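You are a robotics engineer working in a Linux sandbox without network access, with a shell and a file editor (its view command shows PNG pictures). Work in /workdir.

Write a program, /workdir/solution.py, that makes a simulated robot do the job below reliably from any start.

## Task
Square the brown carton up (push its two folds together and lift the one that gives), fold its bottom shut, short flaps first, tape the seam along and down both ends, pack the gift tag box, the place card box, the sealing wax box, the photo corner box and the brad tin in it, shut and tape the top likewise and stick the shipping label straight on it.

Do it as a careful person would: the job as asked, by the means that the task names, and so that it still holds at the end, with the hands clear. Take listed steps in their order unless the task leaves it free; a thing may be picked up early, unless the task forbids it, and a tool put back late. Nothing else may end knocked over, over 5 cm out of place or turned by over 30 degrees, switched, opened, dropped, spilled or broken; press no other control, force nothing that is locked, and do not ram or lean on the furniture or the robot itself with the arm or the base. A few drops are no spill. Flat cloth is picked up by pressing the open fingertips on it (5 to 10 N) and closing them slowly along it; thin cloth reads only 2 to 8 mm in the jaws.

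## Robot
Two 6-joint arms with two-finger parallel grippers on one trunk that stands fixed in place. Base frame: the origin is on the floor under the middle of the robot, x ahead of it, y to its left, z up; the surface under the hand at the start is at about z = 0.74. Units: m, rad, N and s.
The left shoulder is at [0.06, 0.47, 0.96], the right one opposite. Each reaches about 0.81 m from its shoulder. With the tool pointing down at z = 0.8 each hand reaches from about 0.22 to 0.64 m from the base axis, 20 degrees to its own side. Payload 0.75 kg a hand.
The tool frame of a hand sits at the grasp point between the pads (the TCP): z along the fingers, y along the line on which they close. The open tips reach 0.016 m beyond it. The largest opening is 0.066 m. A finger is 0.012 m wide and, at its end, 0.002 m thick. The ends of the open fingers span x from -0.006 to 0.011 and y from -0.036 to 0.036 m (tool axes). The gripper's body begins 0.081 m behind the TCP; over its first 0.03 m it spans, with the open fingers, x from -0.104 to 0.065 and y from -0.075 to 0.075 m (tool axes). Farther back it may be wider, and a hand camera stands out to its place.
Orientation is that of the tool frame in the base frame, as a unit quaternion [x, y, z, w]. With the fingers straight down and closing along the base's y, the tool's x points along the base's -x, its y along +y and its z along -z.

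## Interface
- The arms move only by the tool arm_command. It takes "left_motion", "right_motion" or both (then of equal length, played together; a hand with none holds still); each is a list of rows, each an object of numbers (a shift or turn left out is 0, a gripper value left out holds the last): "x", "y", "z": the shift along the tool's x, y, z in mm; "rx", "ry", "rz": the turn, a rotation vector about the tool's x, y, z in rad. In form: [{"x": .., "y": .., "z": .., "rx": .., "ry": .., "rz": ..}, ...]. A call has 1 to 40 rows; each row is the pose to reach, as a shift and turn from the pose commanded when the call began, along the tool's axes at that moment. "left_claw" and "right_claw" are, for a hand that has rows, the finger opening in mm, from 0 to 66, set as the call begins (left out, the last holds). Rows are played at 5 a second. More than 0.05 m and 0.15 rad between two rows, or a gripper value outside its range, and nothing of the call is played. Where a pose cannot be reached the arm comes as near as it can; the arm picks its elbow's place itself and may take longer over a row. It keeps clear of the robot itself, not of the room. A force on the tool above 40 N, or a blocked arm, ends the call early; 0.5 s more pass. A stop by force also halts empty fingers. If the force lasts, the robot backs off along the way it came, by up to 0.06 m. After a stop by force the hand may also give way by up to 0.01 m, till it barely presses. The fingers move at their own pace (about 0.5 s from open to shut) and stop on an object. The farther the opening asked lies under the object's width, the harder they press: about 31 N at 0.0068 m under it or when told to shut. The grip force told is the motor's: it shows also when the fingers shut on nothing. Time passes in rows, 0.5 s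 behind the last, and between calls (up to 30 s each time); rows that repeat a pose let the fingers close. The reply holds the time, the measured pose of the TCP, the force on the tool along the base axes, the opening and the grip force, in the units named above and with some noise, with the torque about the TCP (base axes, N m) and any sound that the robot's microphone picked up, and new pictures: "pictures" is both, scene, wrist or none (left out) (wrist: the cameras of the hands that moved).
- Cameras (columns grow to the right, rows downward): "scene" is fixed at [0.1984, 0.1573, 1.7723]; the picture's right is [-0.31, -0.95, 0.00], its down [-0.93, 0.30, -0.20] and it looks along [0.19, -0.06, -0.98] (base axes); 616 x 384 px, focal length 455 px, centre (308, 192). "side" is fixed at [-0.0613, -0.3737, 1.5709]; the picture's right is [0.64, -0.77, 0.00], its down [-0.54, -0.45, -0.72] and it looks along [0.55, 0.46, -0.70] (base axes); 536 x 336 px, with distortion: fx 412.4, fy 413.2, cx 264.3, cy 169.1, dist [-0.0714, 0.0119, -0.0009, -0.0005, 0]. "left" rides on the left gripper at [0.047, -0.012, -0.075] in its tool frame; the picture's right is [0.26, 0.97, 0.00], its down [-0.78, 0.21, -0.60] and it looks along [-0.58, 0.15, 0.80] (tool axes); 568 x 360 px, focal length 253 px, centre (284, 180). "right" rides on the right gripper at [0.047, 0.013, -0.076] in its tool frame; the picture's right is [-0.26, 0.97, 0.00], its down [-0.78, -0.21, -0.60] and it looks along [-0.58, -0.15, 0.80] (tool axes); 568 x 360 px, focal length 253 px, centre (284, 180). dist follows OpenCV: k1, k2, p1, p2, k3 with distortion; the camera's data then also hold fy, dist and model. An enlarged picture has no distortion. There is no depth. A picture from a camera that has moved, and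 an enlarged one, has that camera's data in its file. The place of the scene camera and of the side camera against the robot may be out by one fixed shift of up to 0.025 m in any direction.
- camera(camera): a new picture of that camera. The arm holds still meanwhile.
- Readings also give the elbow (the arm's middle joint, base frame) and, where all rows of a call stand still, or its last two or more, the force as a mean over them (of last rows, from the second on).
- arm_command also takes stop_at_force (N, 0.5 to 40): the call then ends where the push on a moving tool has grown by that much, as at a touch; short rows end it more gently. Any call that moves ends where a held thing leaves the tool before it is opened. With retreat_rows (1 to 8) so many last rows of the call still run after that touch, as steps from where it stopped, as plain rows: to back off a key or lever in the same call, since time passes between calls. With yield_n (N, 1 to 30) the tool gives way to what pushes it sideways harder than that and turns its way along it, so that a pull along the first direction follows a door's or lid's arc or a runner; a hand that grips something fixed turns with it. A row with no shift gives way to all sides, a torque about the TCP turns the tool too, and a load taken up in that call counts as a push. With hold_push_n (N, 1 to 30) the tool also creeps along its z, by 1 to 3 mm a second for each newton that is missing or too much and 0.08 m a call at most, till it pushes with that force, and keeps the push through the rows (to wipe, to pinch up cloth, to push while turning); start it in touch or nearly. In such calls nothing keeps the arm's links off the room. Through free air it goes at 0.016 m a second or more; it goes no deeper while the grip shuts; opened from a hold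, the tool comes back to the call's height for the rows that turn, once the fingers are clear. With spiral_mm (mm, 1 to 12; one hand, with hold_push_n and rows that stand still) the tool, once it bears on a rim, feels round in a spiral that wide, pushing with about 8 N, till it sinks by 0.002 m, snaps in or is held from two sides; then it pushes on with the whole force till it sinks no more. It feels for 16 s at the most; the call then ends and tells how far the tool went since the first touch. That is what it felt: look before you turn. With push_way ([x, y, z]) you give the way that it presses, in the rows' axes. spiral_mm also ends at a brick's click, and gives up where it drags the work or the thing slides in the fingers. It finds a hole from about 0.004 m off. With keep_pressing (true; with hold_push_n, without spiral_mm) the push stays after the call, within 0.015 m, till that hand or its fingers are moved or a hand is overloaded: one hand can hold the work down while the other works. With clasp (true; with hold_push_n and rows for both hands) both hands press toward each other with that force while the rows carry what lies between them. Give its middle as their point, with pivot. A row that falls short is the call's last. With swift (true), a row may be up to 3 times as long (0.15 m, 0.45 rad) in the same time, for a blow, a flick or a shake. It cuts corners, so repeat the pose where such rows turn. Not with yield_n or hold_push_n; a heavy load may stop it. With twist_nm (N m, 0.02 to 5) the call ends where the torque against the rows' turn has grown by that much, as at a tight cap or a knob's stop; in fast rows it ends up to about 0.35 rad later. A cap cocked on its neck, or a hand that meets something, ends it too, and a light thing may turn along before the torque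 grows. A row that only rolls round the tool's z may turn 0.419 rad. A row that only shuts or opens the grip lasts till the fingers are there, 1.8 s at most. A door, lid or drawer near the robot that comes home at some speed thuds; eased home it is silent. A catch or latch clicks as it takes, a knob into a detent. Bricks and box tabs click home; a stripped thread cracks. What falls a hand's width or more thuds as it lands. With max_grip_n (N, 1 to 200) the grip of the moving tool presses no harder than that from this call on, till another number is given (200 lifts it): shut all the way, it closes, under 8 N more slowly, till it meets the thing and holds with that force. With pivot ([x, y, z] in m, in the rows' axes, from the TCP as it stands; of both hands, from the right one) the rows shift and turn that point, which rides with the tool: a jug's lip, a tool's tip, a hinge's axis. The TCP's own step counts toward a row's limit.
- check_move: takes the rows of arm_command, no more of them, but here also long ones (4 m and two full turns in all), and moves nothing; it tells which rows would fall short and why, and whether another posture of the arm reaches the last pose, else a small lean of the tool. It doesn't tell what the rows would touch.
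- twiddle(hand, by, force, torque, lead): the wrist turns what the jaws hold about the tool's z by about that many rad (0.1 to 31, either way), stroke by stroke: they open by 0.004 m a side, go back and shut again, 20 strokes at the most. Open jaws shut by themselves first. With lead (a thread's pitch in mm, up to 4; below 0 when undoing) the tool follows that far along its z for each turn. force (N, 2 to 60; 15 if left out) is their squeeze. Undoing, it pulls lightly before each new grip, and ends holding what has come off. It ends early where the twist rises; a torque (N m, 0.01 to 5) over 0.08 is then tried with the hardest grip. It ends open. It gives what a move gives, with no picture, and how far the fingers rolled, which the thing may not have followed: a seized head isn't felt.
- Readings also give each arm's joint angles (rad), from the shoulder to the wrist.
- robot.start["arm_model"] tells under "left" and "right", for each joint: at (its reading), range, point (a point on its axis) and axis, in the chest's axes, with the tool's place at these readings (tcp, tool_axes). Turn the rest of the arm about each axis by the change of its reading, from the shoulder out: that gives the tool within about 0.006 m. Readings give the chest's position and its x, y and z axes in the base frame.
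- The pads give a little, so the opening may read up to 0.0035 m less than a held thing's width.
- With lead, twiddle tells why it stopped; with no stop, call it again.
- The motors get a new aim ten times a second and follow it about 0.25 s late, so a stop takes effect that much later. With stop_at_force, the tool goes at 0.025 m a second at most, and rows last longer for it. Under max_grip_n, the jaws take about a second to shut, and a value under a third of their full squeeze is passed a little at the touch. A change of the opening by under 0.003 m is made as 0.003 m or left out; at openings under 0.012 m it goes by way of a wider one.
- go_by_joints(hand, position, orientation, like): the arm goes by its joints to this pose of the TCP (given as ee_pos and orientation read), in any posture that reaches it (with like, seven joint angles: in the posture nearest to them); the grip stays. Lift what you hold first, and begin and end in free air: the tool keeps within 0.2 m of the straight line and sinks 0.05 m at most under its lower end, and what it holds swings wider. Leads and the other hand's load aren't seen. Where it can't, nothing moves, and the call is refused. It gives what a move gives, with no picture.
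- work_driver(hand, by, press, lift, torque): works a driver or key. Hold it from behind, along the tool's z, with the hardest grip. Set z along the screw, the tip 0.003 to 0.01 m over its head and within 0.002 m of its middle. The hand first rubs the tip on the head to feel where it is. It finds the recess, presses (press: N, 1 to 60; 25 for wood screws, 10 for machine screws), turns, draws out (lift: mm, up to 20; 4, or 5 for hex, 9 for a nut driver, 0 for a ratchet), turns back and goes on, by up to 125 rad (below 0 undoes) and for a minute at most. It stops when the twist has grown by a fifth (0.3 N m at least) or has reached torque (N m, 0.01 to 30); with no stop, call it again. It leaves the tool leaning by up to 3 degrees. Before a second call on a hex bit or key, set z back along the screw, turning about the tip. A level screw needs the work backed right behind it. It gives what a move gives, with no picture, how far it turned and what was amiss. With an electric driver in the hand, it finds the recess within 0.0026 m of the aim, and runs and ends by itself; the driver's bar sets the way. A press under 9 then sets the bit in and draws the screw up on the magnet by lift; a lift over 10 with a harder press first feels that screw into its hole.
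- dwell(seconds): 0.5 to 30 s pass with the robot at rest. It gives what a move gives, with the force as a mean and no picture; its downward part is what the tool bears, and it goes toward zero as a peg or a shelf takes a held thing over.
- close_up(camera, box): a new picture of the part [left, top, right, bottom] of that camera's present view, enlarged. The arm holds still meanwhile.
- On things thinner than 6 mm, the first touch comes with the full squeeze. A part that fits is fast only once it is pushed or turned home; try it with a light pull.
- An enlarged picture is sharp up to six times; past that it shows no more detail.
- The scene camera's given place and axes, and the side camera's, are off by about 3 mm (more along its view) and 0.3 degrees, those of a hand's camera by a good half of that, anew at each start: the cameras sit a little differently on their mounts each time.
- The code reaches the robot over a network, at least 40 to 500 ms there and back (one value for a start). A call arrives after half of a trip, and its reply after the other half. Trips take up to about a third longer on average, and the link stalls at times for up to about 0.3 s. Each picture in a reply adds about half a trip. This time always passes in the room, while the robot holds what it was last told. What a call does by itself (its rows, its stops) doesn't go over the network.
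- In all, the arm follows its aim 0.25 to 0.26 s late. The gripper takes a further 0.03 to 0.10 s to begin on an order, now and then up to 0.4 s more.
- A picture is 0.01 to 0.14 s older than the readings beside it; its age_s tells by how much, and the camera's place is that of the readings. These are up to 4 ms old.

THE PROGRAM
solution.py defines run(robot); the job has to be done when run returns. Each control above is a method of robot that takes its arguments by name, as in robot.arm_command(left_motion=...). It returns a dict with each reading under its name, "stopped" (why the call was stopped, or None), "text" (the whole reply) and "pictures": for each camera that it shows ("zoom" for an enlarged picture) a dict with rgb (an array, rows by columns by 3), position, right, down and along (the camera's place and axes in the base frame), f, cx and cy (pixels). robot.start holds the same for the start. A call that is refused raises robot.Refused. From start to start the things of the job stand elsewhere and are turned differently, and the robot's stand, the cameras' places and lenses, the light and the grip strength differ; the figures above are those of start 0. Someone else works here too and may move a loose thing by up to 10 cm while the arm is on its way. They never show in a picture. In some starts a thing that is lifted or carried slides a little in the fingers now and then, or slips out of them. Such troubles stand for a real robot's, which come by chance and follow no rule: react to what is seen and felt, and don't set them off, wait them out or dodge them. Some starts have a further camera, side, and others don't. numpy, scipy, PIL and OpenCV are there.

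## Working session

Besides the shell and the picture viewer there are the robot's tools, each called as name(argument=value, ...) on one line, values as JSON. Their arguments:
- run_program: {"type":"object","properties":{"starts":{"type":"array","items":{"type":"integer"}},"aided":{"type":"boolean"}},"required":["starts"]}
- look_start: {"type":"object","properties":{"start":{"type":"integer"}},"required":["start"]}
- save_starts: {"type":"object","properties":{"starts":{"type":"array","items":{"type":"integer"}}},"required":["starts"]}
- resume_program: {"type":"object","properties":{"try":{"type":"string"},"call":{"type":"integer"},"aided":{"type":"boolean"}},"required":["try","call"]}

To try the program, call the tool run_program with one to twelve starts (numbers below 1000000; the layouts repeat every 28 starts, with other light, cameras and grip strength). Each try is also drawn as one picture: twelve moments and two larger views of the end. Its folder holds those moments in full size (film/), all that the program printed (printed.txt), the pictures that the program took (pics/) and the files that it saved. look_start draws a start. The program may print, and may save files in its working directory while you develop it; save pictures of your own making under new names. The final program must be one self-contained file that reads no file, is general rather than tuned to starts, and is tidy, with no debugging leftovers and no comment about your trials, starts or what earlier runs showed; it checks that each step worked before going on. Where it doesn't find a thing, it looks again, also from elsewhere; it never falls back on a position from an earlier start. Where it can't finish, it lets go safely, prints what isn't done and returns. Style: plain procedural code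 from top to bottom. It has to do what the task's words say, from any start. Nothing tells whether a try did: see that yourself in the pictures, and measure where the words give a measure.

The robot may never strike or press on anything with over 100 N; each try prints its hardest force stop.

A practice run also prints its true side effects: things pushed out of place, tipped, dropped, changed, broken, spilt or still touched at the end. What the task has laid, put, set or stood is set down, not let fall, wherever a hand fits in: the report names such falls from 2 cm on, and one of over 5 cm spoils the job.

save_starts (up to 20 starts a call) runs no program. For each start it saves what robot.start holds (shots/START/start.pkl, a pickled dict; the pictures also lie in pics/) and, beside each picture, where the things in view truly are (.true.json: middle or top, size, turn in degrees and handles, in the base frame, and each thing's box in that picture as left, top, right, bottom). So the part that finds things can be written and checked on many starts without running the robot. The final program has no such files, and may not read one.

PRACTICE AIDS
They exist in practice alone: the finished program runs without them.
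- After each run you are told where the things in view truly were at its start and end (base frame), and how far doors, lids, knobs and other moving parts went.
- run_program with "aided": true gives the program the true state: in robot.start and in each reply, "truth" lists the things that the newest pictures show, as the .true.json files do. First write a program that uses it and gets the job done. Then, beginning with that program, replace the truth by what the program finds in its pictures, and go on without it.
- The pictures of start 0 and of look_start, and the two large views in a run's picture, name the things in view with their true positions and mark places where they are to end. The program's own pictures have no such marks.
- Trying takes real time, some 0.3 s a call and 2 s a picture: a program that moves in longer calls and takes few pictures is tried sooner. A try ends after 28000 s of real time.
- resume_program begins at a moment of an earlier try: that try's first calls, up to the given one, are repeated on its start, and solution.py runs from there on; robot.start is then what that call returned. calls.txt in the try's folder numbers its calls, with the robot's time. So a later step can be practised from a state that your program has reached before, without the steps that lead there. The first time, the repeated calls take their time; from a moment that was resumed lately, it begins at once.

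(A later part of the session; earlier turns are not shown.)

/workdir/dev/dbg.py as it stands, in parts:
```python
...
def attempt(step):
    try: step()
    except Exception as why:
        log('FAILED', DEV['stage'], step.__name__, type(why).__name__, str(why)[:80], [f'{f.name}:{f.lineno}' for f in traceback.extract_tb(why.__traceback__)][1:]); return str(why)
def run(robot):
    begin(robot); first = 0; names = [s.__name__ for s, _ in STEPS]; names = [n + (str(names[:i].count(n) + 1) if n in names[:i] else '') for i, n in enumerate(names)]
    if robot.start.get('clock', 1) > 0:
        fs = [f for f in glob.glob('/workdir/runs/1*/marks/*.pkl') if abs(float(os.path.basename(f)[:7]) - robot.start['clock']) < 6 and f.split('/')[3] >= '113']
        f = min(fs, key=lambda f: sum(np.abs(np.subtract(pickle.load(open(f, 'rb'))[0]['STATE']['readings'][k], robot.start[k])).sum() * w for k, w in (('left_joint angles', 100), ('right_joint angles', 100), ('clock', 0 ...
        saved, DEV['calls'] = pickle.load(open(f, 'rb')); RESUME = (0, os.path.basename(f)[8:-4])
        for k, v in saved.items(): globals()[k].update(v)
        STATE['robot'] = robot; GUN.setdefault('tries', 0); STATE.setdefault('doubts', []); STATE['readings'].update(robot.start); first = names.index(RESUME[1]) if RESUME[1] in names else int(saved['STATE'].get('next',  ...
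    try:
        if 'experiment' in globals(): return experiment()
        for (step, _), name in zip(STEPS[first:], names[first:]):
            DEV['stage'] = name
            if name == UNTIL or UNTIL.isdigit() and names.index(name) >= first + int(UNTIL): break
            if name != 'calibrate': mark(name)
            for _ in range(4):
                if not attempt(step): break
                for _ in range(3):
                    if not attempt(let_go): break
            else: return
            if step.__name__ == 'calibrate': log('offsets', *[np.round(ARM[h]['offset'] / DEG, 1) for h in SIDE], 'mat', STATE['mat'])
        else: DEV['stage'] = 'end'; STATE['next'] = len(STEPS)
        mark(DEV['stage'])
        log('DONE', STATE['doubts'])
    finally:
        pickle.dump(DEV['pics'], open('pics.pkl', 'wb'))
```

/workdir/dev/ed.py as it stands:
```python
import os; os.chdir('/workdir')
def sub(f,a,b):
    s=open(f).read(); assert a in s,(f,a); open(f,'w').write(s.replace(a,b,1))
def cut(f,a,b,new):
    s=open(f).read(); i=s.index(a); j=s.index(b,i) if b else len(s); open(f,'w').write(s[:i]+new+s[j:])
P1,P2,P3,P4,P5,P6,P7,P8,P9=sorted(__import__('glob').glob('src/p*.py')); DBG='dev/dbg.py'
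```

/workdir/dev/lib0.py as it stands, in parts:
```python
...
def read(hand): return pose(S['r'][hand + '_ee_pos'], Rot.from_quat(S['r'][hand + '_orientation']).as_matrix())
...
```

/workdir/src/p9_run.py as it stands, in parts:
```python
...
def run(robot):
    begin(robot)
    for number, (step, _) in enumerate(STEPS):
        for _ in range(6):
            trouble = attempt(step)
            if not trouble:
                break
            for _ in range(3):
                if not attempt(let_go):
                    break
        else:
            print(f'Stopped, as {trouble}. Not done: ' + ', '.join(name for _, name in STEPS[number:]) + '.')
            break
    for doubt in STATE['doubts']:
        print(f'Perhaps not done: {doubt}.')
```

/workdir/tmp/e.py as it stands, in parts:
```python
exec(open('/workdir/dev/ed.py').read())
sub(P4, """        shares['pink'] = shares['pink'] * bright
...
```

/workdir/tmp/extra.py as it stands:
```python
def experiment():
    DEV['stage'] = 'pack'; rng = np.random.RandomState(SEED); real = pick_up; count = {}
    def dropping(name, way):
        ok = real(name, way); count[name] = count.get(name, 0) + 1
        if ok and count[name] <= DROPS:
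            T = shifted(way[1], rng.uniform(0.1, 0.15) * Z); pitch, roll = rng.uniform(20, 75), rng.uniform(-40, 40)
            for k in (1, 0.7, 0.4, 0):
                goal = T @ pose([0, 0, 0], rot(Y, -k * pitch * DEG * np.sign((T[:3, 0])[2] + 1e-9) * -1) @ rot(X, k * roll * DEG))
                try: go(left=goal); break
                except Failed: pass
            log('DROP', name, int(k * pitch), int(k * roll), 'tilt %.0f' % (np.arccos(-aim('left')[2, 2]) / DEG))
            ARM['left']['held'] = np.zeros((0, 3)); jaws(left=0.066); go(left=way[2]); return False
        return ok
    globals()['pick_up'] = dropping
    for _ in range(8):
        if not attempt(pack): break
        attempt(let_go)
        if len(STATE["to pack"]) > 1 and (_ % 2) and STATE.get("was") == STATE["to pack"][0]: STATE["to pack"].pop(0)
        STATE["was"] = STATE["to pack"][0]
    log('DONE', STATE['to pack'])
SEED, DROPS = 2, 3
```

```bash
cd /workdir; grep -E "DROP|FOUND|NUDGE|STOP|FAILED|DONE" runs/147_start60/log.txt | cut -c1-130 | head -60
```

```text
 806 DROP gift tag box 21 3 tilt 40
 821 FOUND gift tag box label up [ 535  386 -362] [529 386 759] -92.0
 840 DROP gift tag box 43 -13 tilt 62
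 856 FOUND gift tag box label up [ 560  396 -354] [553 395 763] -86.0
 876 DROP gift tag box 0 0 tilt 18
 894 FOUND gift tag box label up [ 562  394 -354] [555 394 763] -86.0
 951 STOP arm_command stopped in row 7 (left hand): the held thing left the tool; the commanded p l [419 392 876] F[ 1 -1  1] r [ 
 970 FOUND sealing wax box label up [ 419  396 -354] [413 396 757] -84.0
 990 DROP sealing wax box 37 1 tilt 56
1008 FOUND sealing wax box label up [ 390  395 -356] [384 395 757] -86.0
1028 DROP sealing wax box 48 -25 tilt 69
1048 FOUND sealing wax box label up [ 356  360 -332] [349 360 760] -62.0
1102 DROP place card box 66 0 tilt 77
1119 FOUND place card box label up [ 578  325 -341] [570 324 766] -73.0
1138 DROP place card box 9 0 tilt 20
1155 FOUND place card box label up [ 569  321 -342] [561 320 765] -72.0
1173 DROP place card box 43 -32 tilt 60
1192 FOUND place card box label up [ 538  304 -135] [532 303 763] -46.0
1236 DROP photo corner box 36 -15 tilt 40
1240 FAILED pack pack Failed the photo corner box could not be packed ['pack:2352']
1255 FOUND photo corner box label up [ 392  338 -176] [386 338 758] -86.0
1270 DROP photo corner box 32 -12 tilt 34
1287 FOUND photo corner box label up [378 357  22] [372 358 758] -69.0
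1304 DROP photo corner box 31 11 tilt 33
1321 FOUND photo corner box label up [ 377  347 -147] [371 347 758] -57.0
1367 DROP brad tin 47 -9 tilt 48
1448 FAILED pack pack Failed the brad tin is not to be seen ['pack:2338', 'search_thing:2620', 'search_thing:2296']
1524 FAILED pack pack Failed the brad tin is not to be seen ['pack:2338', 'search_thing:2620', 'search_thing:2296']
1600 FAILED pack pack Failed the brad tin is not to be seen ['pack:2338', 'search_thing:2620', 'search_thing:2296']
1676 FAILED pack pack Failed the brad tin is not to be seen ['pack:2338', 'search_thing:2620', 'search_thing:2296']
1752 FAILED pack pack Failed the brad tin is not to be seen ['pack:2338', 'search_thing:2620', 'search_thing:2296']
1831 FAILED pack pack Failed the brad tin is not to be seen ['pack:2338', 'search_thing:2620', 'search_thing:2296']
1909 FAILED pack pack Failed the brad tin is not to be seen ['pack:2338', 'search_thing:2620', 'search_thing:2296']
1909 DONE ['brad tin']
```

```bash
cd /workdir; mv tmp/extra.py tmp/extra_items.py; sed -i 's/            for _ in range(4):\n                if not attempt(step)/X/' dev/dbg.py; python3 - <<'EOF'
exec(open('/workdir/dev/ed.py').read())
sub(DBG, """            for _ in range(4):
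                if not attempt(step): break""", """            for _ in range(6):
                if not attempt(step): break""")
EOF
./mk
```

```text
(no output)
```

run_program(starts=[85,86])

```text
start 85: the program ran to its end; ended at 217 s after 130 calls; force stops 0; side effects: none; picture: runs/148_start85/film.png
truly, at the start (base frame, m): brown carton middle [0.418, 0.033, 0.742], turned -77.0 degrees; gift tag box middle [0.518, 0.333, 0.759], turned -92.0 degrees; brown carton inside top [0.377, 0.023, 0.818], turned -77.0 degrees; place card box middle [0.52, 0.243, 0.76], turned -86.0 degrees; sealing wax box middle [0.383, 0.33, 0.757], turned -86.0 degrees; photo corner box middle [0.41, 0.241, 0.758], turned -92.0 degrees; brad tin middle [0.33, 0.239, 0.756], turned -89.0 degrees; shipping label middle [0.352, -0.47, 0.815], turned -78.0 degrees; brown carton front bottom flap middle [0.334, 0.013, 0.742], turned to 0.0 degrees (shut 90.0, open 0.0); brown carton back bottom flap middle [0.368, -0.133, 0.751], turned to 0.0 degrees (shut 90.0, open 0.0); brown carton left bottom flap middle [0.33, 0.048, 0.748], turned to 0.0 degrees (shut 90.0, open 0.0); brown carton back wall middle [0.452, -0.113, 0.751], turned to 178.0 degrees (shut 90.0, open 0.0); brown carton left wall middle [0.41, 0.067, 0.748], turned to 2.0 degrees (shut 90.0, open 0.0); brown carton front top flap middle [0.502, 0.052, 0.742], turned to 0.0 degrees (shut 90.0, open 0.0); brown carton left top flap middle [0.491, 0.086, 0.748], turned to 0.0 degrees (shut 90.0, open 0.0); brown carton back top flap middle [0.536, -0.094, 0.751], turned to 0.0 degrees (shut 90.0, open 0.0)
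truly, at the end (base frame, m): brown carton middle [0.418, 0.033, 0.742], turned -77.0 degrees; gift tag box middle [0.518, 0.333, 0.759], turned -92.0 degrees; brown carton inside top [0.377, 0.023, 0.818], turned -77.0 degrees; place card box middle [0.52, 0.243, 0.76], turned -86.0 degrees; sealing wax box middle [0.383, 0.33, 0.757], turned -86.0 degrees; photo corner box middle [0.41, 0.241, 0.758], turned -92.0 degrees; brad tin middle [0.33, 0.239, 0.756], turned -89.0 degrees; shipping label middle [0.352, -0.47, 0.815], turned -78.0 degrees; label feeder middle [0.377, -0.465, 0.777], turned -78.0 degrees; checked napkin middle [0.609, -0.634, 0.76], its own corners [[0.537, -0.585, 0.741], [0.578, -0.693, 0.741], [0.577, -0.67, 0.778], [0.665, -0.513, 0.743]], 22% lying open
truly, parts that move: brown carton front bottom flap turns from 90 (shut) to 0 (open) degrees: 0 at the start, 0 to 0 on the way, 0 at the end; brown carton back bottom flap turns from 90 (shut) to 0 (open) degrees: 0 at the start, 0 to 0 on the way, 0 at the end; brown carton left bottom flap turns from 90 (shut) to 0 (open) degrees: 0 at the start, 0 to 0 on the way, 0 at the end; brown carton back wall turns from 90 (shut) to 0 (open) degrees: 178 at the start, 178 to 178 on the way, 178 at the end; brown carton left wall turns from 90 (shut) to 0 (open) degrees: 2 at the start, 2 to 2 on the way, 2 at the end; brown carton front top flap turns from 90 (shut) to 0 (open) degrees: 0 at the start, 0 to 0 on the way, 0 at the end; brown carton left top flap turns from 90 (shut) to 0 (open) degrees: 0 at the start, 0 to 0 on the way, 0 at the end; brown carton back top flap turns from 90 (shut) to 0 (open) degrees: 0 at the start, 0 to 0 on the way, 0 at the end
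FAILED calibrate calibrate KeyError 'mat' ['calibrate:832', 'survey:814', 'calibrate_arm:748', 'fit:742', 'adjust:709', 'misses:737', '<lambda>:748', 'line_slant:674', 'on_mat:982']
FAILED calibrate calibrate KeyError 'mat' ['calibrate:832', 'survey:814', 'calibrate_arm:748', 'fit:742', 'adjust:709', 'misses:737', '<lambda>:748', 'line_slant:674', 'on_mat:982']
FAILED calibrate calibrate KeyError 'mat' ['calibrate:832', 'survey:814', 'calibrate_arm:748', 'fit:742', 'adjust:709', 'misses:737', '<lambda>:748', 'line_slant:674', 'on_mat:982']
FAILED calibrate calibrate KeyError 'mat' ['calibrate:832', 'survey:814', 'calibrate_arm:748', 'fit:742', 'adjust:709', 'misses:737', '<lambda>:748', 'line_slant:674', 'on_mat:982']
FAILED calibrate calibrate KeyError 'mat' ['calibrate:832', 'survey:814', 'calibrate_arm:748', 'fit:742', 'adjust:709', 'misses:737', '<lambda>:748', 'line_slant:674', 'on_mat:982']
FAILED calibrate calibrate KeyError 'mat' ['calibrate:832', 'survey:814', 'calibrate_arm:748', 'fit:742', 'adjust:709', 'misses:737', '<lambda>:748', 'line_slant:674', 'on_mat:982']

start 86: the program ran to its end; ended at 177 s after 130 calls; force stops 0; side effects: none; picture: runs/148_start86/film.png
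truly, at the start (base frame, m): brown carton middle [0.413, 0.141, 0.742], turned -96.0 degrees; gift tag box middle [0.502, 0.438, 0.759], turned -91.0 degrees; brown carton inside top [0.371, 0.145, 0.818], turned -96.0 degrees; place card box middle [0.505, 0.348, 0.76], turned -85.0 degrees; sealing wax box middle [0.367, 0.433, 0.757], turned -85.0 degrees; photo corner box middle [0.396, 0.344, 0.758], turned -91.0 degrees; brad tin middle [0.316, 0.341, 0.756], turned -88.0 degrees; shipping label middle [0.409, -0.375, 0.815], turned -106.0 degrees; brown carton back bottom flap middle [0.312, 0.001, 0.751], turned to 0.0 degrees (shut 90.0, open 0.0); brown carton back wall middle [0.398, -0.008, 0.751], turned to 178.0 degrees (shut 90.0, open 0.0); brown carton right wall middle [0.394, -0.043, 0.744], turned to 2.0 degrees (shut 90.0, open 0.0); brown carton front bottom flap middle [0.327, 0.15, 0.742], turned to 0.0 degrees (shut 90.0, open 0.0); brown carton left bottom flap middle [0.334, 0.184, 0.748], turned to 0.0 degrees (shut 90.0, open 0.0); order tray middle [0.419, 0.39, 0.745], turned -88.0 degrees; brown carton left wall middle [0.416, 0.176, 0.748], turned to 2.0 degrees (shut 90.0, open 0.0); brown carton back top flap middle [0.484, -0.017, 0.751], turned to 0.0 degrees (shut 90.0, open 0.0)
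truly, at the end (base frame, m): brown carton middle [0.413, 0.141, 0.742], turned -96.0 degrees; gift tag box middle [0.502, 0.438, 0.759], turned -91.0 degrees; brown carton inside top [0.371, 0.145, 0.818], turned -96.0 degrees; place card box middle [0.505, 0.348, 0.76], turned -85.0 degrees; sealing wax box middle [0.367, 0.433, 0.757], turned -85.0 degrees; photo corner box middle [0.396, 0.344, 0.758], turned -91.0 degrees; brad tin middle [0.316, 0.341, 0.756], turned -88.0 degrees; shipping label middle [0.409, -0.375, 0.815], turned -106.0 degrees; label feeder middle [0.434, -0.382, 0.777], turned -106.0 degrees
truly, parts that move: brown carton back bottom flap turns from 90 (shut) to 0 (open) degrees: 0 at the start, 0 to 0 on the way, 0 at the end; brown carton back wall turns from 90 (shut) to 0 (open) degrees: 178 at the start, 178 to 178 on the way, 178 at the end; brown carton right wall turns from 90 (shut) to 0 (open) degrees: 2 at the start, 2 to 2 on the way, 2 at the end; brown carton front bottom flap turns from 90 (shut) to 0 (open) degrees: 0 at the start, 0 to 0 on the way, 0 at the end; brown carton left bottom flap turns from 90 (shut) to 0 (open) degrees: 0 at the start, 0 to 0 on the way, 0 at the end; brown carton left wall turns from 90 (shut) to 0 (open) degrees: 2 at the start, 2 to 2 on the way, 2 at the end; brown carton back top flap turns from 90 (shut) to 0 (open) degrees: 0 at the start, 0 to 0 on the way, 0 at the end; brown carton front top flap turns from 90 (shut) to 0 (open) degrees: 0 at the start, 0 to 0 on the way, 0 at the end
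FAILED calibrate calibrate KeyError 'mat' ['calibrate:832', 'survey:814', 'calibrate_arm:748', 'fit:742', 'adjust:709', 'misses:737', '<lambda>:748', 'line_slant:674', 'on_mat:982']
FAILED calibrate calibrate KeyError 'mat' ['calibrate:832', 'survey:814', 'calibrate_arm:748', 'fit:742', 'adjust:709', 'misses:737', '<lambda>:748', 'line_slant:674', 'on_mat:982']
FAILED calibrate calibrate KeyError 'mat' ['calibrate:832', 'survey:814', 'calibrate_arm:748', 'fit:742', 'adjust:709', 'misses:737', '<lambda>:748', 'line_slant:674', 'on_mat:982']
FAILED calibrate calibrate KeyError 'mat' ['calibrate:832', 'survey:814', 'calibrate_arm:748', 'fit:742', 'adjust:709', 'misses:737', '<lambda>:748', 'line_slant:674', 'on_mat:982']
FAILED calibrate calibrate KeyError 'mat' ['calibrate:832', 'survey:814', 'calibrate_arm:748', 'fit:742', 'adjust:709', 'misses:737', '<lambda>:748', 'line_slant:674', 'on_mat:982']
FAILED calibrate calibrate KeyError 'mat' ['calibrate:832', 'survey:814', 'calibrate_arm:748', 'fit:742', 'adjust:709', 'misses:737', '<lambda>:748', 'line_slant:674', 'on_mat:982']
```

```bash
cd /workdir; sed -i 's/on_mat(/mat_pixels(/' src/p4_seeing.py; cat >> mk <<'EOF'
cat src/p*.py | grep -oE "^(def [a-z_]+|[A-Z_]+ =)" | sort | uniq -d | sed 's/^/DUPLICATE /'
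EOF
./mk; grep -n "mat_pixels" src/*.py | cut -c1-100; grep -n "\bfit\b" src/*.py | cut -c1-130
```

```text
src/p4_seeing.py:140:def mat_pixels(picture, margin):
src/p4_seeing.py:155:    return (tray > 0) | ~coloured & ~(mat_pixels(picture, 0.012) & ('mat' in na
src/p4_seeing.py:296:    mat = mat_pixels(picture, -0.01)
src/p3_camera.py:180:    def fit(measure, x, softnesses):
src/p3_camera.py:188:    slanted = fit(lambda view, _: line_slant(view)[0], np.zeros(17), (0.15, 0.05))
src/p3_camera.py:192:    spaced = fit(lambda view, _: line_misses(view), slanted, (3, 1))
src/p3_camera.py:194:    x = fit(line_misses, max((fit(line_misses, start, (6, 2)) for start in starts), key=hits), (0.6, 0.3))
src/p4_seeing.py:158:def fit(name, pictures, guess, reach, swing):
src/p4_seeing.py:180:    return fit(name, [picture], guess, reach, swing)[:2]
src/p4_seeing.py:345:                              for wall in walls or guess[3:4]), key=lambda fit: fit[2])
src/p7_taping.py:209:        return max((fit_gun(pictures, rest, guess, reach) for rest in GUN_RESTS), key=lambda fit: fit[0])
src/p8_packing.py:104:            fits[REST[name]] = fit(name, pictures, guess, reach, 180)
```

```bash
cd /workdir && ls && ./mk && wc -l solution.py && ls runs 2>/dev/null | tail -5
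```

```text
__pycache__
dev
lg
lq
mc
mk
pics
runs
sh
shots
sm
solution.py
src
src_bak_128
start0
tmp
2659 solution.py
145_start63
146_start71
147_start60
148_start85
148_start86
```

run_program(starts=[89,90])

```text
start 89: the program ran to its end; ended at 1548 s after 820 calls; force stops 0; side effects: ship label is still touched; picture: runs/149_start89/film.png
truly, at the start (base frame, m): brown carton middle [0.43, 0.09, 0.742], turned -90.0 degrees; gift tag box middle [0.52, 0.39, 0.759], turned -93.0 degrees; brown carton inside top [0.388, 0.09, 0.818], turned -90.0 degrees; place card box middle [0.52, 0.3, 0.76], turned -87.0 degrees; sealing wax box middle [0.385, 0.39, 0.757], turned -87.0 degrees; photo corner box middle [0.41, 0.3, 0.758], turned -93.0 degrees; brad tin middle [0.33, 0.3, 0.756], turned -90.0 degrees; shipping label middle [0.414, -0.425, 0.815], turned -90.0 degrees; order tray middle [0.435, 0.345, 0.745], turned -90.0 degrees; brown carton left bottom flap middle [0.348, 0.125, 0.748], turned to 0.0 degrees (shut 90.0, open 0.0); brown carton left wall middle [0.43, 0.125, 0.748], turned to 2.0 degrees (shut 90.0, open 0.0); brown carton back bottom flap middle [0.344, -0.06, 0.751], turned to 0.0 degrees (shut 90.0, open 0.0); brown carton front bottom flap middle [0.344, 0.09, 0.742], turned to 0.0 degrees (shut 90.0, open 0.0); brown carton left top flap middle [0.513, 0.125, 0.748], turned to 0.0 degrees (shut 90.0, open 0.0); brown carton back wall middle [0.43, -0.06, 0.751], turned to 178.0 degrees (shut 90.0, open 0.0); brown carton front top flap middle [0.517, 0.09, 0.742], turned to 0.0 degrees (shut 90.0, open 0.0)
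truly, at the end (base frame, m): brown carton middle [0.475, 0.101, 0.79], turned -92.0 degrees; gift tag box middle [0.377, 0.117, 0.76], turned 91.0 degrees; brown carton inside top [0.398, 0.104, 0.748], turned -92.0 degrees; place card box middle [0.388, 0.098, 0.787], turned 91.0 degrees; sealing wax box middle [0.381, 0.069, 0.758], turned 91.0 degrees; photo corner box middle [0.417, 0.095, 0.815], turned 89.0 degrees; brad tin middle [0.361, 0.092, 0.813], turned 94.0 degrees; shipping label middle [0.25, -0.68, 0.966], turned 131.0 degrees; label feeder middle [0.44, -0.425, 0.777], turned -90.0 degrees
truly, parts that move: brown carton left bottom flap turns from 90 (shut) to 0 (open) degrees: 0 at the start, 0 to 162.6 on the way, 89.7 at the end; brown carton left wall turns from 90 (shut) to 0 (open) degrees: 2 at the start, 2 to 124.4 on the way, 87.4 at the end; brown carton back bottom flap turns from 90 (shut) to 0 (open) degrees: 0 at the start, -1.5 to 90.5 on the way, 90 at the end; brown carton front bottom flap turns from 90 (shut) to 0 (open) degrees: 0 at the start, -1.4 to 90.5 on the way, 90 at the end; brown carton left top flap turns from 90 (shut) to 0 (open) degrees: 0 at the start, 0 to 162.3 on the way, 97.5 at the end; brown carton back wall turns from 90 (shut) to 0 (open) degrees: 178 at the start, 55.6 to 178 on the way, 92.6 at the end; brown carton front top flap turns from 90 (shut) to 0 (open) degrees: 0 at the start, -0.1 to 90.5 on the way, 90.5 at the end; brown carton back top flap turns from 90 (shut) to 0 (open) degrees: 0 at the start, -1.7 to 90.4 on the way, 90.3 at the end
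FAILED lay_strip4 lay_strip Failed the tape gun has left the hand ['lay_strip:2168', 'put_gun_back:1943', 'see_grip:2585', 'see_grip:1828']
FAILED stick_label stick_label Failed the right hand cannot reach [0.34 0.15 0.97] ['stick_label:2460', 'lay_label:2425', 'approach:496']
FAILED stick_label stick_label Failed the right hand cannot reach [0.34 0.15 0.97] ['stick_label:2460', 'lay_label:2425', 'approach:496']
FAILED stick_label stick_label Failed the right hand cannot reach [0.34 0.15 0.97] ['stick_label:2460', 'lay_label:2425', 'approach:496']
FAILED stick_label stick_label Failed the right hand cannot reach [0.34 0.15 0.97] ['stick_label:2460', 'lay_label:2425', 'approach:496']
FAILED stick_label stick_label Failed the right hand cannot reach [0.34 0.15 0.97] ['stick_label:2460', 'lay_label:2425', 'approach:496']
FAILED stick_label stick_label Failed the right hand cannot reach [0.34 0.15 0.97] ['stick_label:2460', 'lay_label:2425', 'approach:496']

start 90: the program ran to its end; ended at 1739 s after 859 calls; force stops 0; side effects: none; picture: runs/149_start90/film.png
truly, at the start (base frame, m): brown carton middle [0.428, 0.015, 0.742], turned -76.0 degrees; gift tag box middle [0.578, 0.325, 0.759], turned -93.0 degrees; brown carton inside top [0.387, 0.005, 0.818], turned -76.0 degrees; place card box middle [0.578, 0.235, 0.76], turned -87.0 degrees; sealing wax box middle [0.443, 0.326, 0.757], turned -87.0 degrees; photo corner box middle [0.468, 0.236, 0.758], turned -93.0 degrees; brad tin middle [0.388, 0.236, 0.756], turned -90.0 degrees; shipping label middle [0.439, -0.502, 0.815], turned -94.0 degrees; brown carton back bottom flap middle [0.38, -0.151, 0.751], turned to 0.0 degrees (shut 90.0, open 0.0); brown carton front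 bottom flap middle [0.344, -0.005, 0.742], turned to 0.0 degrees (shut 90.0, open 0.0); brown carton left bottom flap middle [0.339, 0.03, 0.748], turned to 0.0 degrees (shut 90.0, open 0.0); order tray middle [0.493, 0.281, 0.745], turned -90.0 degrees; brown carton back wall middle [0.463, -0.131, 0.751], turned to 178.0 degrees (shut 90.0, open 0.0); brown carton left wall middle [0.419, 0.049, 0.748], turned to 2.0 degrees (shut 90.0, open 0.0); brown carton left top flap middle [0.5, 0.069, 0.748], turned to 0.0 degrees (shut 90.0, open 0.0); brown carton back top flap middle [0.547, -0.11, 0.751], turned to 0.0 degrees (shut 90.0, open 0.0)
truly, at the end (base frame, m): brown carton middle [0.442, 0.039, 0.79], turned -40.0 degrees; gift tag box middle [0.388, 0.007, 0.76], turned 143.0 degrees; brown carton inside top [0.393, -0.02, 0.748], turned -40.0 degrees; place card box middle [0.39, -0.023, 0.787], turned 142.0 degrees; sealing wax box middle [0.408, -0.047, 0.758], turned 142.0 degrees; photo corner box middle [0.412, -0.006, 0.815], turned 138.0 degrees; brad tin middle [0.375, -0.047, 0.813], turned 138.0 degrees; shipping label middle [0.383, -0.034, 0.84], turned -130.0 degrees; label feeder middle [0.465, -0.503, 0.777], turned -94.0 degrees
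truly, parts that move: brown carton back bottom flap turns from 90 (shut) to 0 (open) degrees: 0 at the start, -1.4 to 90.6 on the way, 90 at the end; brown carton front bottom flap turns from 90 (shut) to 0 (open) degrees: 0 at the start, -1.3 to 90.6 on the way, 90 at the end; brown carton left bottom flap turns from 90 (shut) to 0 (open) degrees: 0 at the start, 0 to 159.6 on the way, 89.7 at the end; brown carton back wall turns from 90 (shut) to 0 (open) degrees: 178 at the start, 56.2 to 178 on the way, 92.6 at the end; brown carton left wall turns from 90 (shut) to 0 (open) degrees: 2 at the start, 2 to 123.8 on the way, 87.4 at the end; brown carton left top flap turns from 90 (shut) to 0 (open) degrees: 0 at the start, 0 to 165.3 on the way, 96.7 at the end; brown carton back top flap turns from 90 (shut) to 0 (open) degrees: 0 at the start, -1.5 to 90.5 on the way, 90.5 at the end; brown carton front top flap turns from 90 (shut) to 0 (open) degrees: 0 at the start, -0.3 to 90.5 on the way, 90.5 at the end
FAILED stand_on_top stand_on_top Failed something is in the way beside the carton ['stand_on_top:1500', 'turn_over:1459']
DONE []
```

View /workdir/runs/149_start89/film.png

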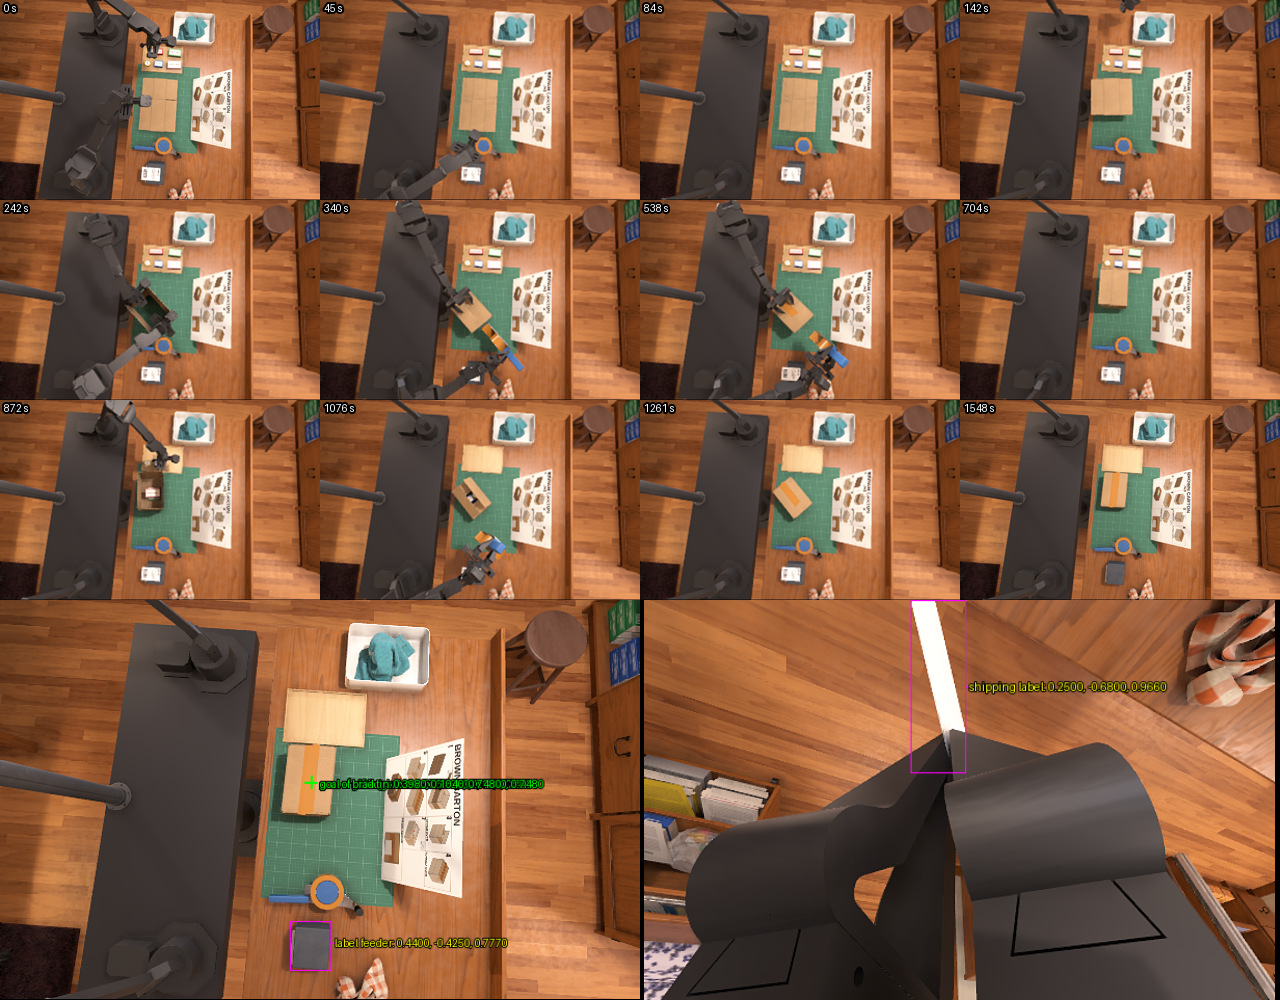

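```bash
cd /workdir && ./sm 149 200 | head -80; cat src/p8_packing.py | sed -n '/^def see_label/,$p' | head -5; grep -n "^def " src/p8_packing.py
```

```text
149_start89 0 63 40 101 150 54 156 106 173 126 145 72 241 -> stick_label
   lay_strip@142: 306 grip 38 F23 seat [-13.5   0.   10.8  12.2] w21.9 roller [-215  210  -85]
   lay_strip@142: 314 grip 40 F24 seat [-13.8   0.   10.8  14.5] w21.9 roller [-149   71   99]
   lay_strip@142: 337 grip 43 F23 seat [-13.2  -0.   10.5  13.8] w21.9 roller [-153   -2   -8]
   lay_strip@142: 356 grip 45 F23 seat [-11.6   0.   10.6  14.4] w21.9 roller [-110   -7   35]
   lay_strip@142: 375 grip 47 F24 seat [-12.    0.   11.3  16. ] w21.9 roller [-66   1  62]
   lay_strip@142: 390 grip 49 F23 seat [-10.1   0.   24.1  13.8] w21.9 roller [-107  139   91]
   lay_strip@142: 396 grip 51 F23 seat [-12.3   0.   12.1  12.4] w21.9 roller [-192  205  -72]
   lay_strip@142: 403 grip 53 F23 seat [-12.7   0.   12.9  11.8] w21.9 roller [-190  198  -86]
   lay_strip2@252: 599 heard: thud
   lay_strip2@252: 599 grip 81 F23 seat [-8.  -0.  92.6 12.8] w23.2 roller [-213  197 -147]
   ...
149_start90 0 85 82 142 160 51 157 117 220 112 158 72 158 136 0 -> end
   stand_on_top@87: 193 FAILED stand_on_top stand_on_top Failed something is in the way beside the carton ['stand_on_top:1500', 'turn_over:1459']
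   lay_strip@189: 544 taped scene 60 [0.923 0.923]
   lay_strip2@291: 753 taped scene 88 [0.846 1.   ]
   lay_strip3@586: 1357 taped scene 155 [0.923 0.846]
   lay_strip4@696: 1589 taped scene 185 [0.923 1.   ]
   end@858: 1735 DONE []
13:def opening_for(name):
17:def grasping_way(name, off, tilts, lifted):
26:def picking_way(name):
31:def packing_way(spot, name, picking):
39:def make_room(names):
54:def holds(name):
58:def pick_up(name, way):
79:def put_thing_down():
90:def bring_back(name):
99:def search_thing(name):
121:def topple(name):
135:def pack_one(name):
152:def pack():
179:def pinching(spot, z, turn, tilt, roll=0, back=0.0):
185:def label_place(spot):
189:def laying_way(place, turn, flip):
195:def dab(spot, along, across):
200:def peeling_ways(spot):
208:def label_on_feeder():
214:def peel_label():
243:def lay_label(turn, flip):
265:def smooth_label():
278:def stick_label():
```

```bash
cd /workdir && sed -n '175,330p' src/p8_packing.py; ./lg 149_start89 "stick_label" 220 | head -30
```

```text
# ------------------------------------------------------------------ the label

def pinching(spot, z, turn, tilt, roll=0, back=0.0):
    """The right hand's fingertips above and below the near right corner of a label at this spot and height."""
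    corner = apply(placed(spot, z), [-0.048 - 0.002 * (turn > 80), -0.022, 0])
    return tip(corner - back * heading(spot[2] + turn), tool(spot[2] + turn, tilt, roll - 90))


def label_place(spot):
    return np.r_[at(spot, 0, -0.015, 0)[:2], spot[2] - 180]


def laying_way(place, turn, flip):
    """The label comes down with its hanging end held up, and is levelled as it lands. Then the open fingers are drawn off it."""
    return [pinching(place, on_top(place, 0, 0, up)[2], turn, 65, flip + roll, back) for up, roll, back in
            ((0.12, 0, 0), (0.08, -25, 0), (0.045, -20, 0), (0.025, -10, 0), (0.008, 0, 0), (0.012, 0, 0.05), (0.1, 0, 0.06))]


def dab(spot, along, across):
    """The left hand's fingertips on the label."""
    return tip(on_top(spot, along, across - 0.015, 0.002), tool(spot[2] + 146, 40))


def peeling_ways(spot):
    """Ways to pinch the label and draw it off its feeder, by the fingers' angle to its length, the hand's roll and its tilt."""
    drawn = np.r_[spot[:2] + 0.02 * heading(spot[2])[:2], spot[2]]
    stations = (spot, 0.1, 0.035), (spot, 0, 0.032), (spot, 0, 0), (spot, 0.02, 0), (drawn, 0.06, 0), (drawn, 0.2, 0)
    return {(turn, flip, tilt): [pinching(place, LABEL_HEIGHT + up, turn, tilt, flip, back) for place, up, back in stations]
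            for flip in (0, 180) for turn in (65, 75, 85) for tilt in (70, 65, 60)}


def label_on_feeder():
    picture = look_at(around(SPOT['label'], 0.1, LABEL_HEIGHT), 0)
    face = corners(np.arange(-0.05, 0.05, 0.005), np.arange(-0.03, 0.03, 0.005), (LABEL_HEIGHT,))
    return sample(picture, share(picture, 'white'), apply(placed(SPOT['label']), face)).mean() > 0.5


def peel_label():
    """Take the label off its feeder. Gives the angle between the fingers and the label's length, and the hand's roll."""
    for _ in range(4):
        look_for('label')
        spot = SPOT['label']
        ways = peeling_ways(spot)
        STATE['peels'] = STATE.get('peels', 0) + 1
        way = choose('right', ways.values(), 0.02, ('feeder',), 0.08 * STATE['peels'] - 0.01)
        approach('right', way, 0.02)
        go(0.02, right=way[1])
        settle('right')
        if blocked('right'):
            raise Failed('something is in the way beside the label')
        look_for('label', reach=0.03, swing=8)
        if apart(SPOT['label'], spot) > 0.008:
            go(right=way[0])
        else:
            go(0.008, right=way[2])
            settle('right')
            jaws(right=0)
            go(0.01, right=way[3:])
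            if not label_on_feeder():
                hanging = corners((-0.057, 0.057), (-0.038, 0.038), (-0.03, 0))
                ARM['right']['held'] = apply(inverse(way[2]) @ placed(spot, LABEL_HEIGHT), hanging)
                return next(key[:2] for key, option in ways.items() if option is way)
        park('right')
    raise Failed('the label could not be taken')


def lay_label(turn, flip):
    """Lay the label on the carton. The left hand holds it there while the right one lets go."""
    spot = see_carton()
    over, *down, out, away = way = laying_way(label_place(spot), turn, flip)
    approach('right', way)
    if not still_there(0.03):
        raise Failed('the carton has been moved')
    expect_carton('upright', spot)
    go(0.02, right=down[0])
    settle('right')
    ARM['right']['held'] = np.zeros((0, 3))
    go(0.006, right=down[1:])
    hold = dab(spot, -0.025, 0.015)
    approach('left', [shifted(hold, 0.06 * Z + 0.04 * Y), hold], 0)
    press('left', hold, 8)
    jaws(right=0.012)
    go(0.005, right=out)
    go(right=away)
    park('right')
    rise('left', by=0.02)


def smooth_label():
    """Press the label down from its middle outward."""
    spot = SPOT['carton']
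    if gap(aim('left'), dab(spot, 0, 0))[0] > 0.08:
        spot = see_carton()
        approach('left', [shifted(dab(spot, 0, 0), up * Z) for up in (0.06, 0)], 0)
    for along, across in [(0, 0)] + [(along, across) for along in (-0.022, 0.022, -0.046, 0.046) for across in (0.026, -0.026)]:
        press('left', dab(spot, along, across), 6)
        rise('left', by=0.02)
    rise('left', by=0.06)
    park()


def stick_label():
    if 'pinch' not in STATE:
        STATE['pinch'] = peel_label()
    if len(ARM['right']['held']):
        lay_label(*STATE['pinch'])
    smooth_label()
    place = label_place(see_carton())
    seen, match = find('stuck label', look_at(around(place, 0.12, 0.85), 0), place, 0.04, 24)
    if match < LABEL_MATCH or abs(seen[2] - place[2]) > 5:
        STATE['doubts'].append('the label does not seem to be straight on the carton')
1502 MARK stick_label call 787 real 1005
1502 label scene 199 [ 407 -426] 0.0 m0.78
1512 label scene 200 [ 407 -426] 0.0 m0.77
1512 label scene 201 [ 407 -426] 0.0 m0.77
1523 carton 203 upright [391  99] 88.2 [92 90 90 90 90] m0.96 d [1 0] 
1523 FAILED stick_label stick_label Failed the right hand cannot reach [0.34 0.15 0.97] ['stick_label:2460', 'lay_label:2425', 'approach:496']
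1531 carton 204 upright [391  98] 88.2 [92 90 90 90 90] m0.96 d [0 0] 
1531 FAILED stick_label stick_label Failed the right hand cannot reach [0.34 0.15 0.97] ['stick_label:2460', 'lay_label:2425', 'approach:496']
1534 carton 205 upright [391  98] 88.2 [92 90 90 90 90] m0.96 d [0 0] 
1534 FAILED stick_label stick_label Failed the right hand cannot reach [0.34 0.15 0.97] ['stick_label:2460', 'lay_label:2425', 'approach:496']
1538 carton 206 upright [391  98] 88.2 [92 90 90 90 90] m0.96 d [0 0] 
1538 FAILED stick_label stick_label Failed the right hand cannot reach [0.34 0.15 0.97] ['stick_label:2460', 'lay_label:2425', 'approach:496']
1541 carton 207 upright [391  98] 88.2 [92 90 90 90 90] m0.96 d [0 0] 
1541 FAILED stick_label stick_label Failed the right hand cannot reach [0.34 0.15 0.97] ['stick_label:2460', 'lay_label:2425', 'approach:496']
1544 carton 208 upright [391  98] 88.2 [92 90 90 90 90] m0.96 d [0 0] 
1544 FAILED stick_label stick_label Failed the right hand cannot reach [0.34 0.15 0.97] ['stick_label:2460', 'lay_label:2425', 'approach:496']
```

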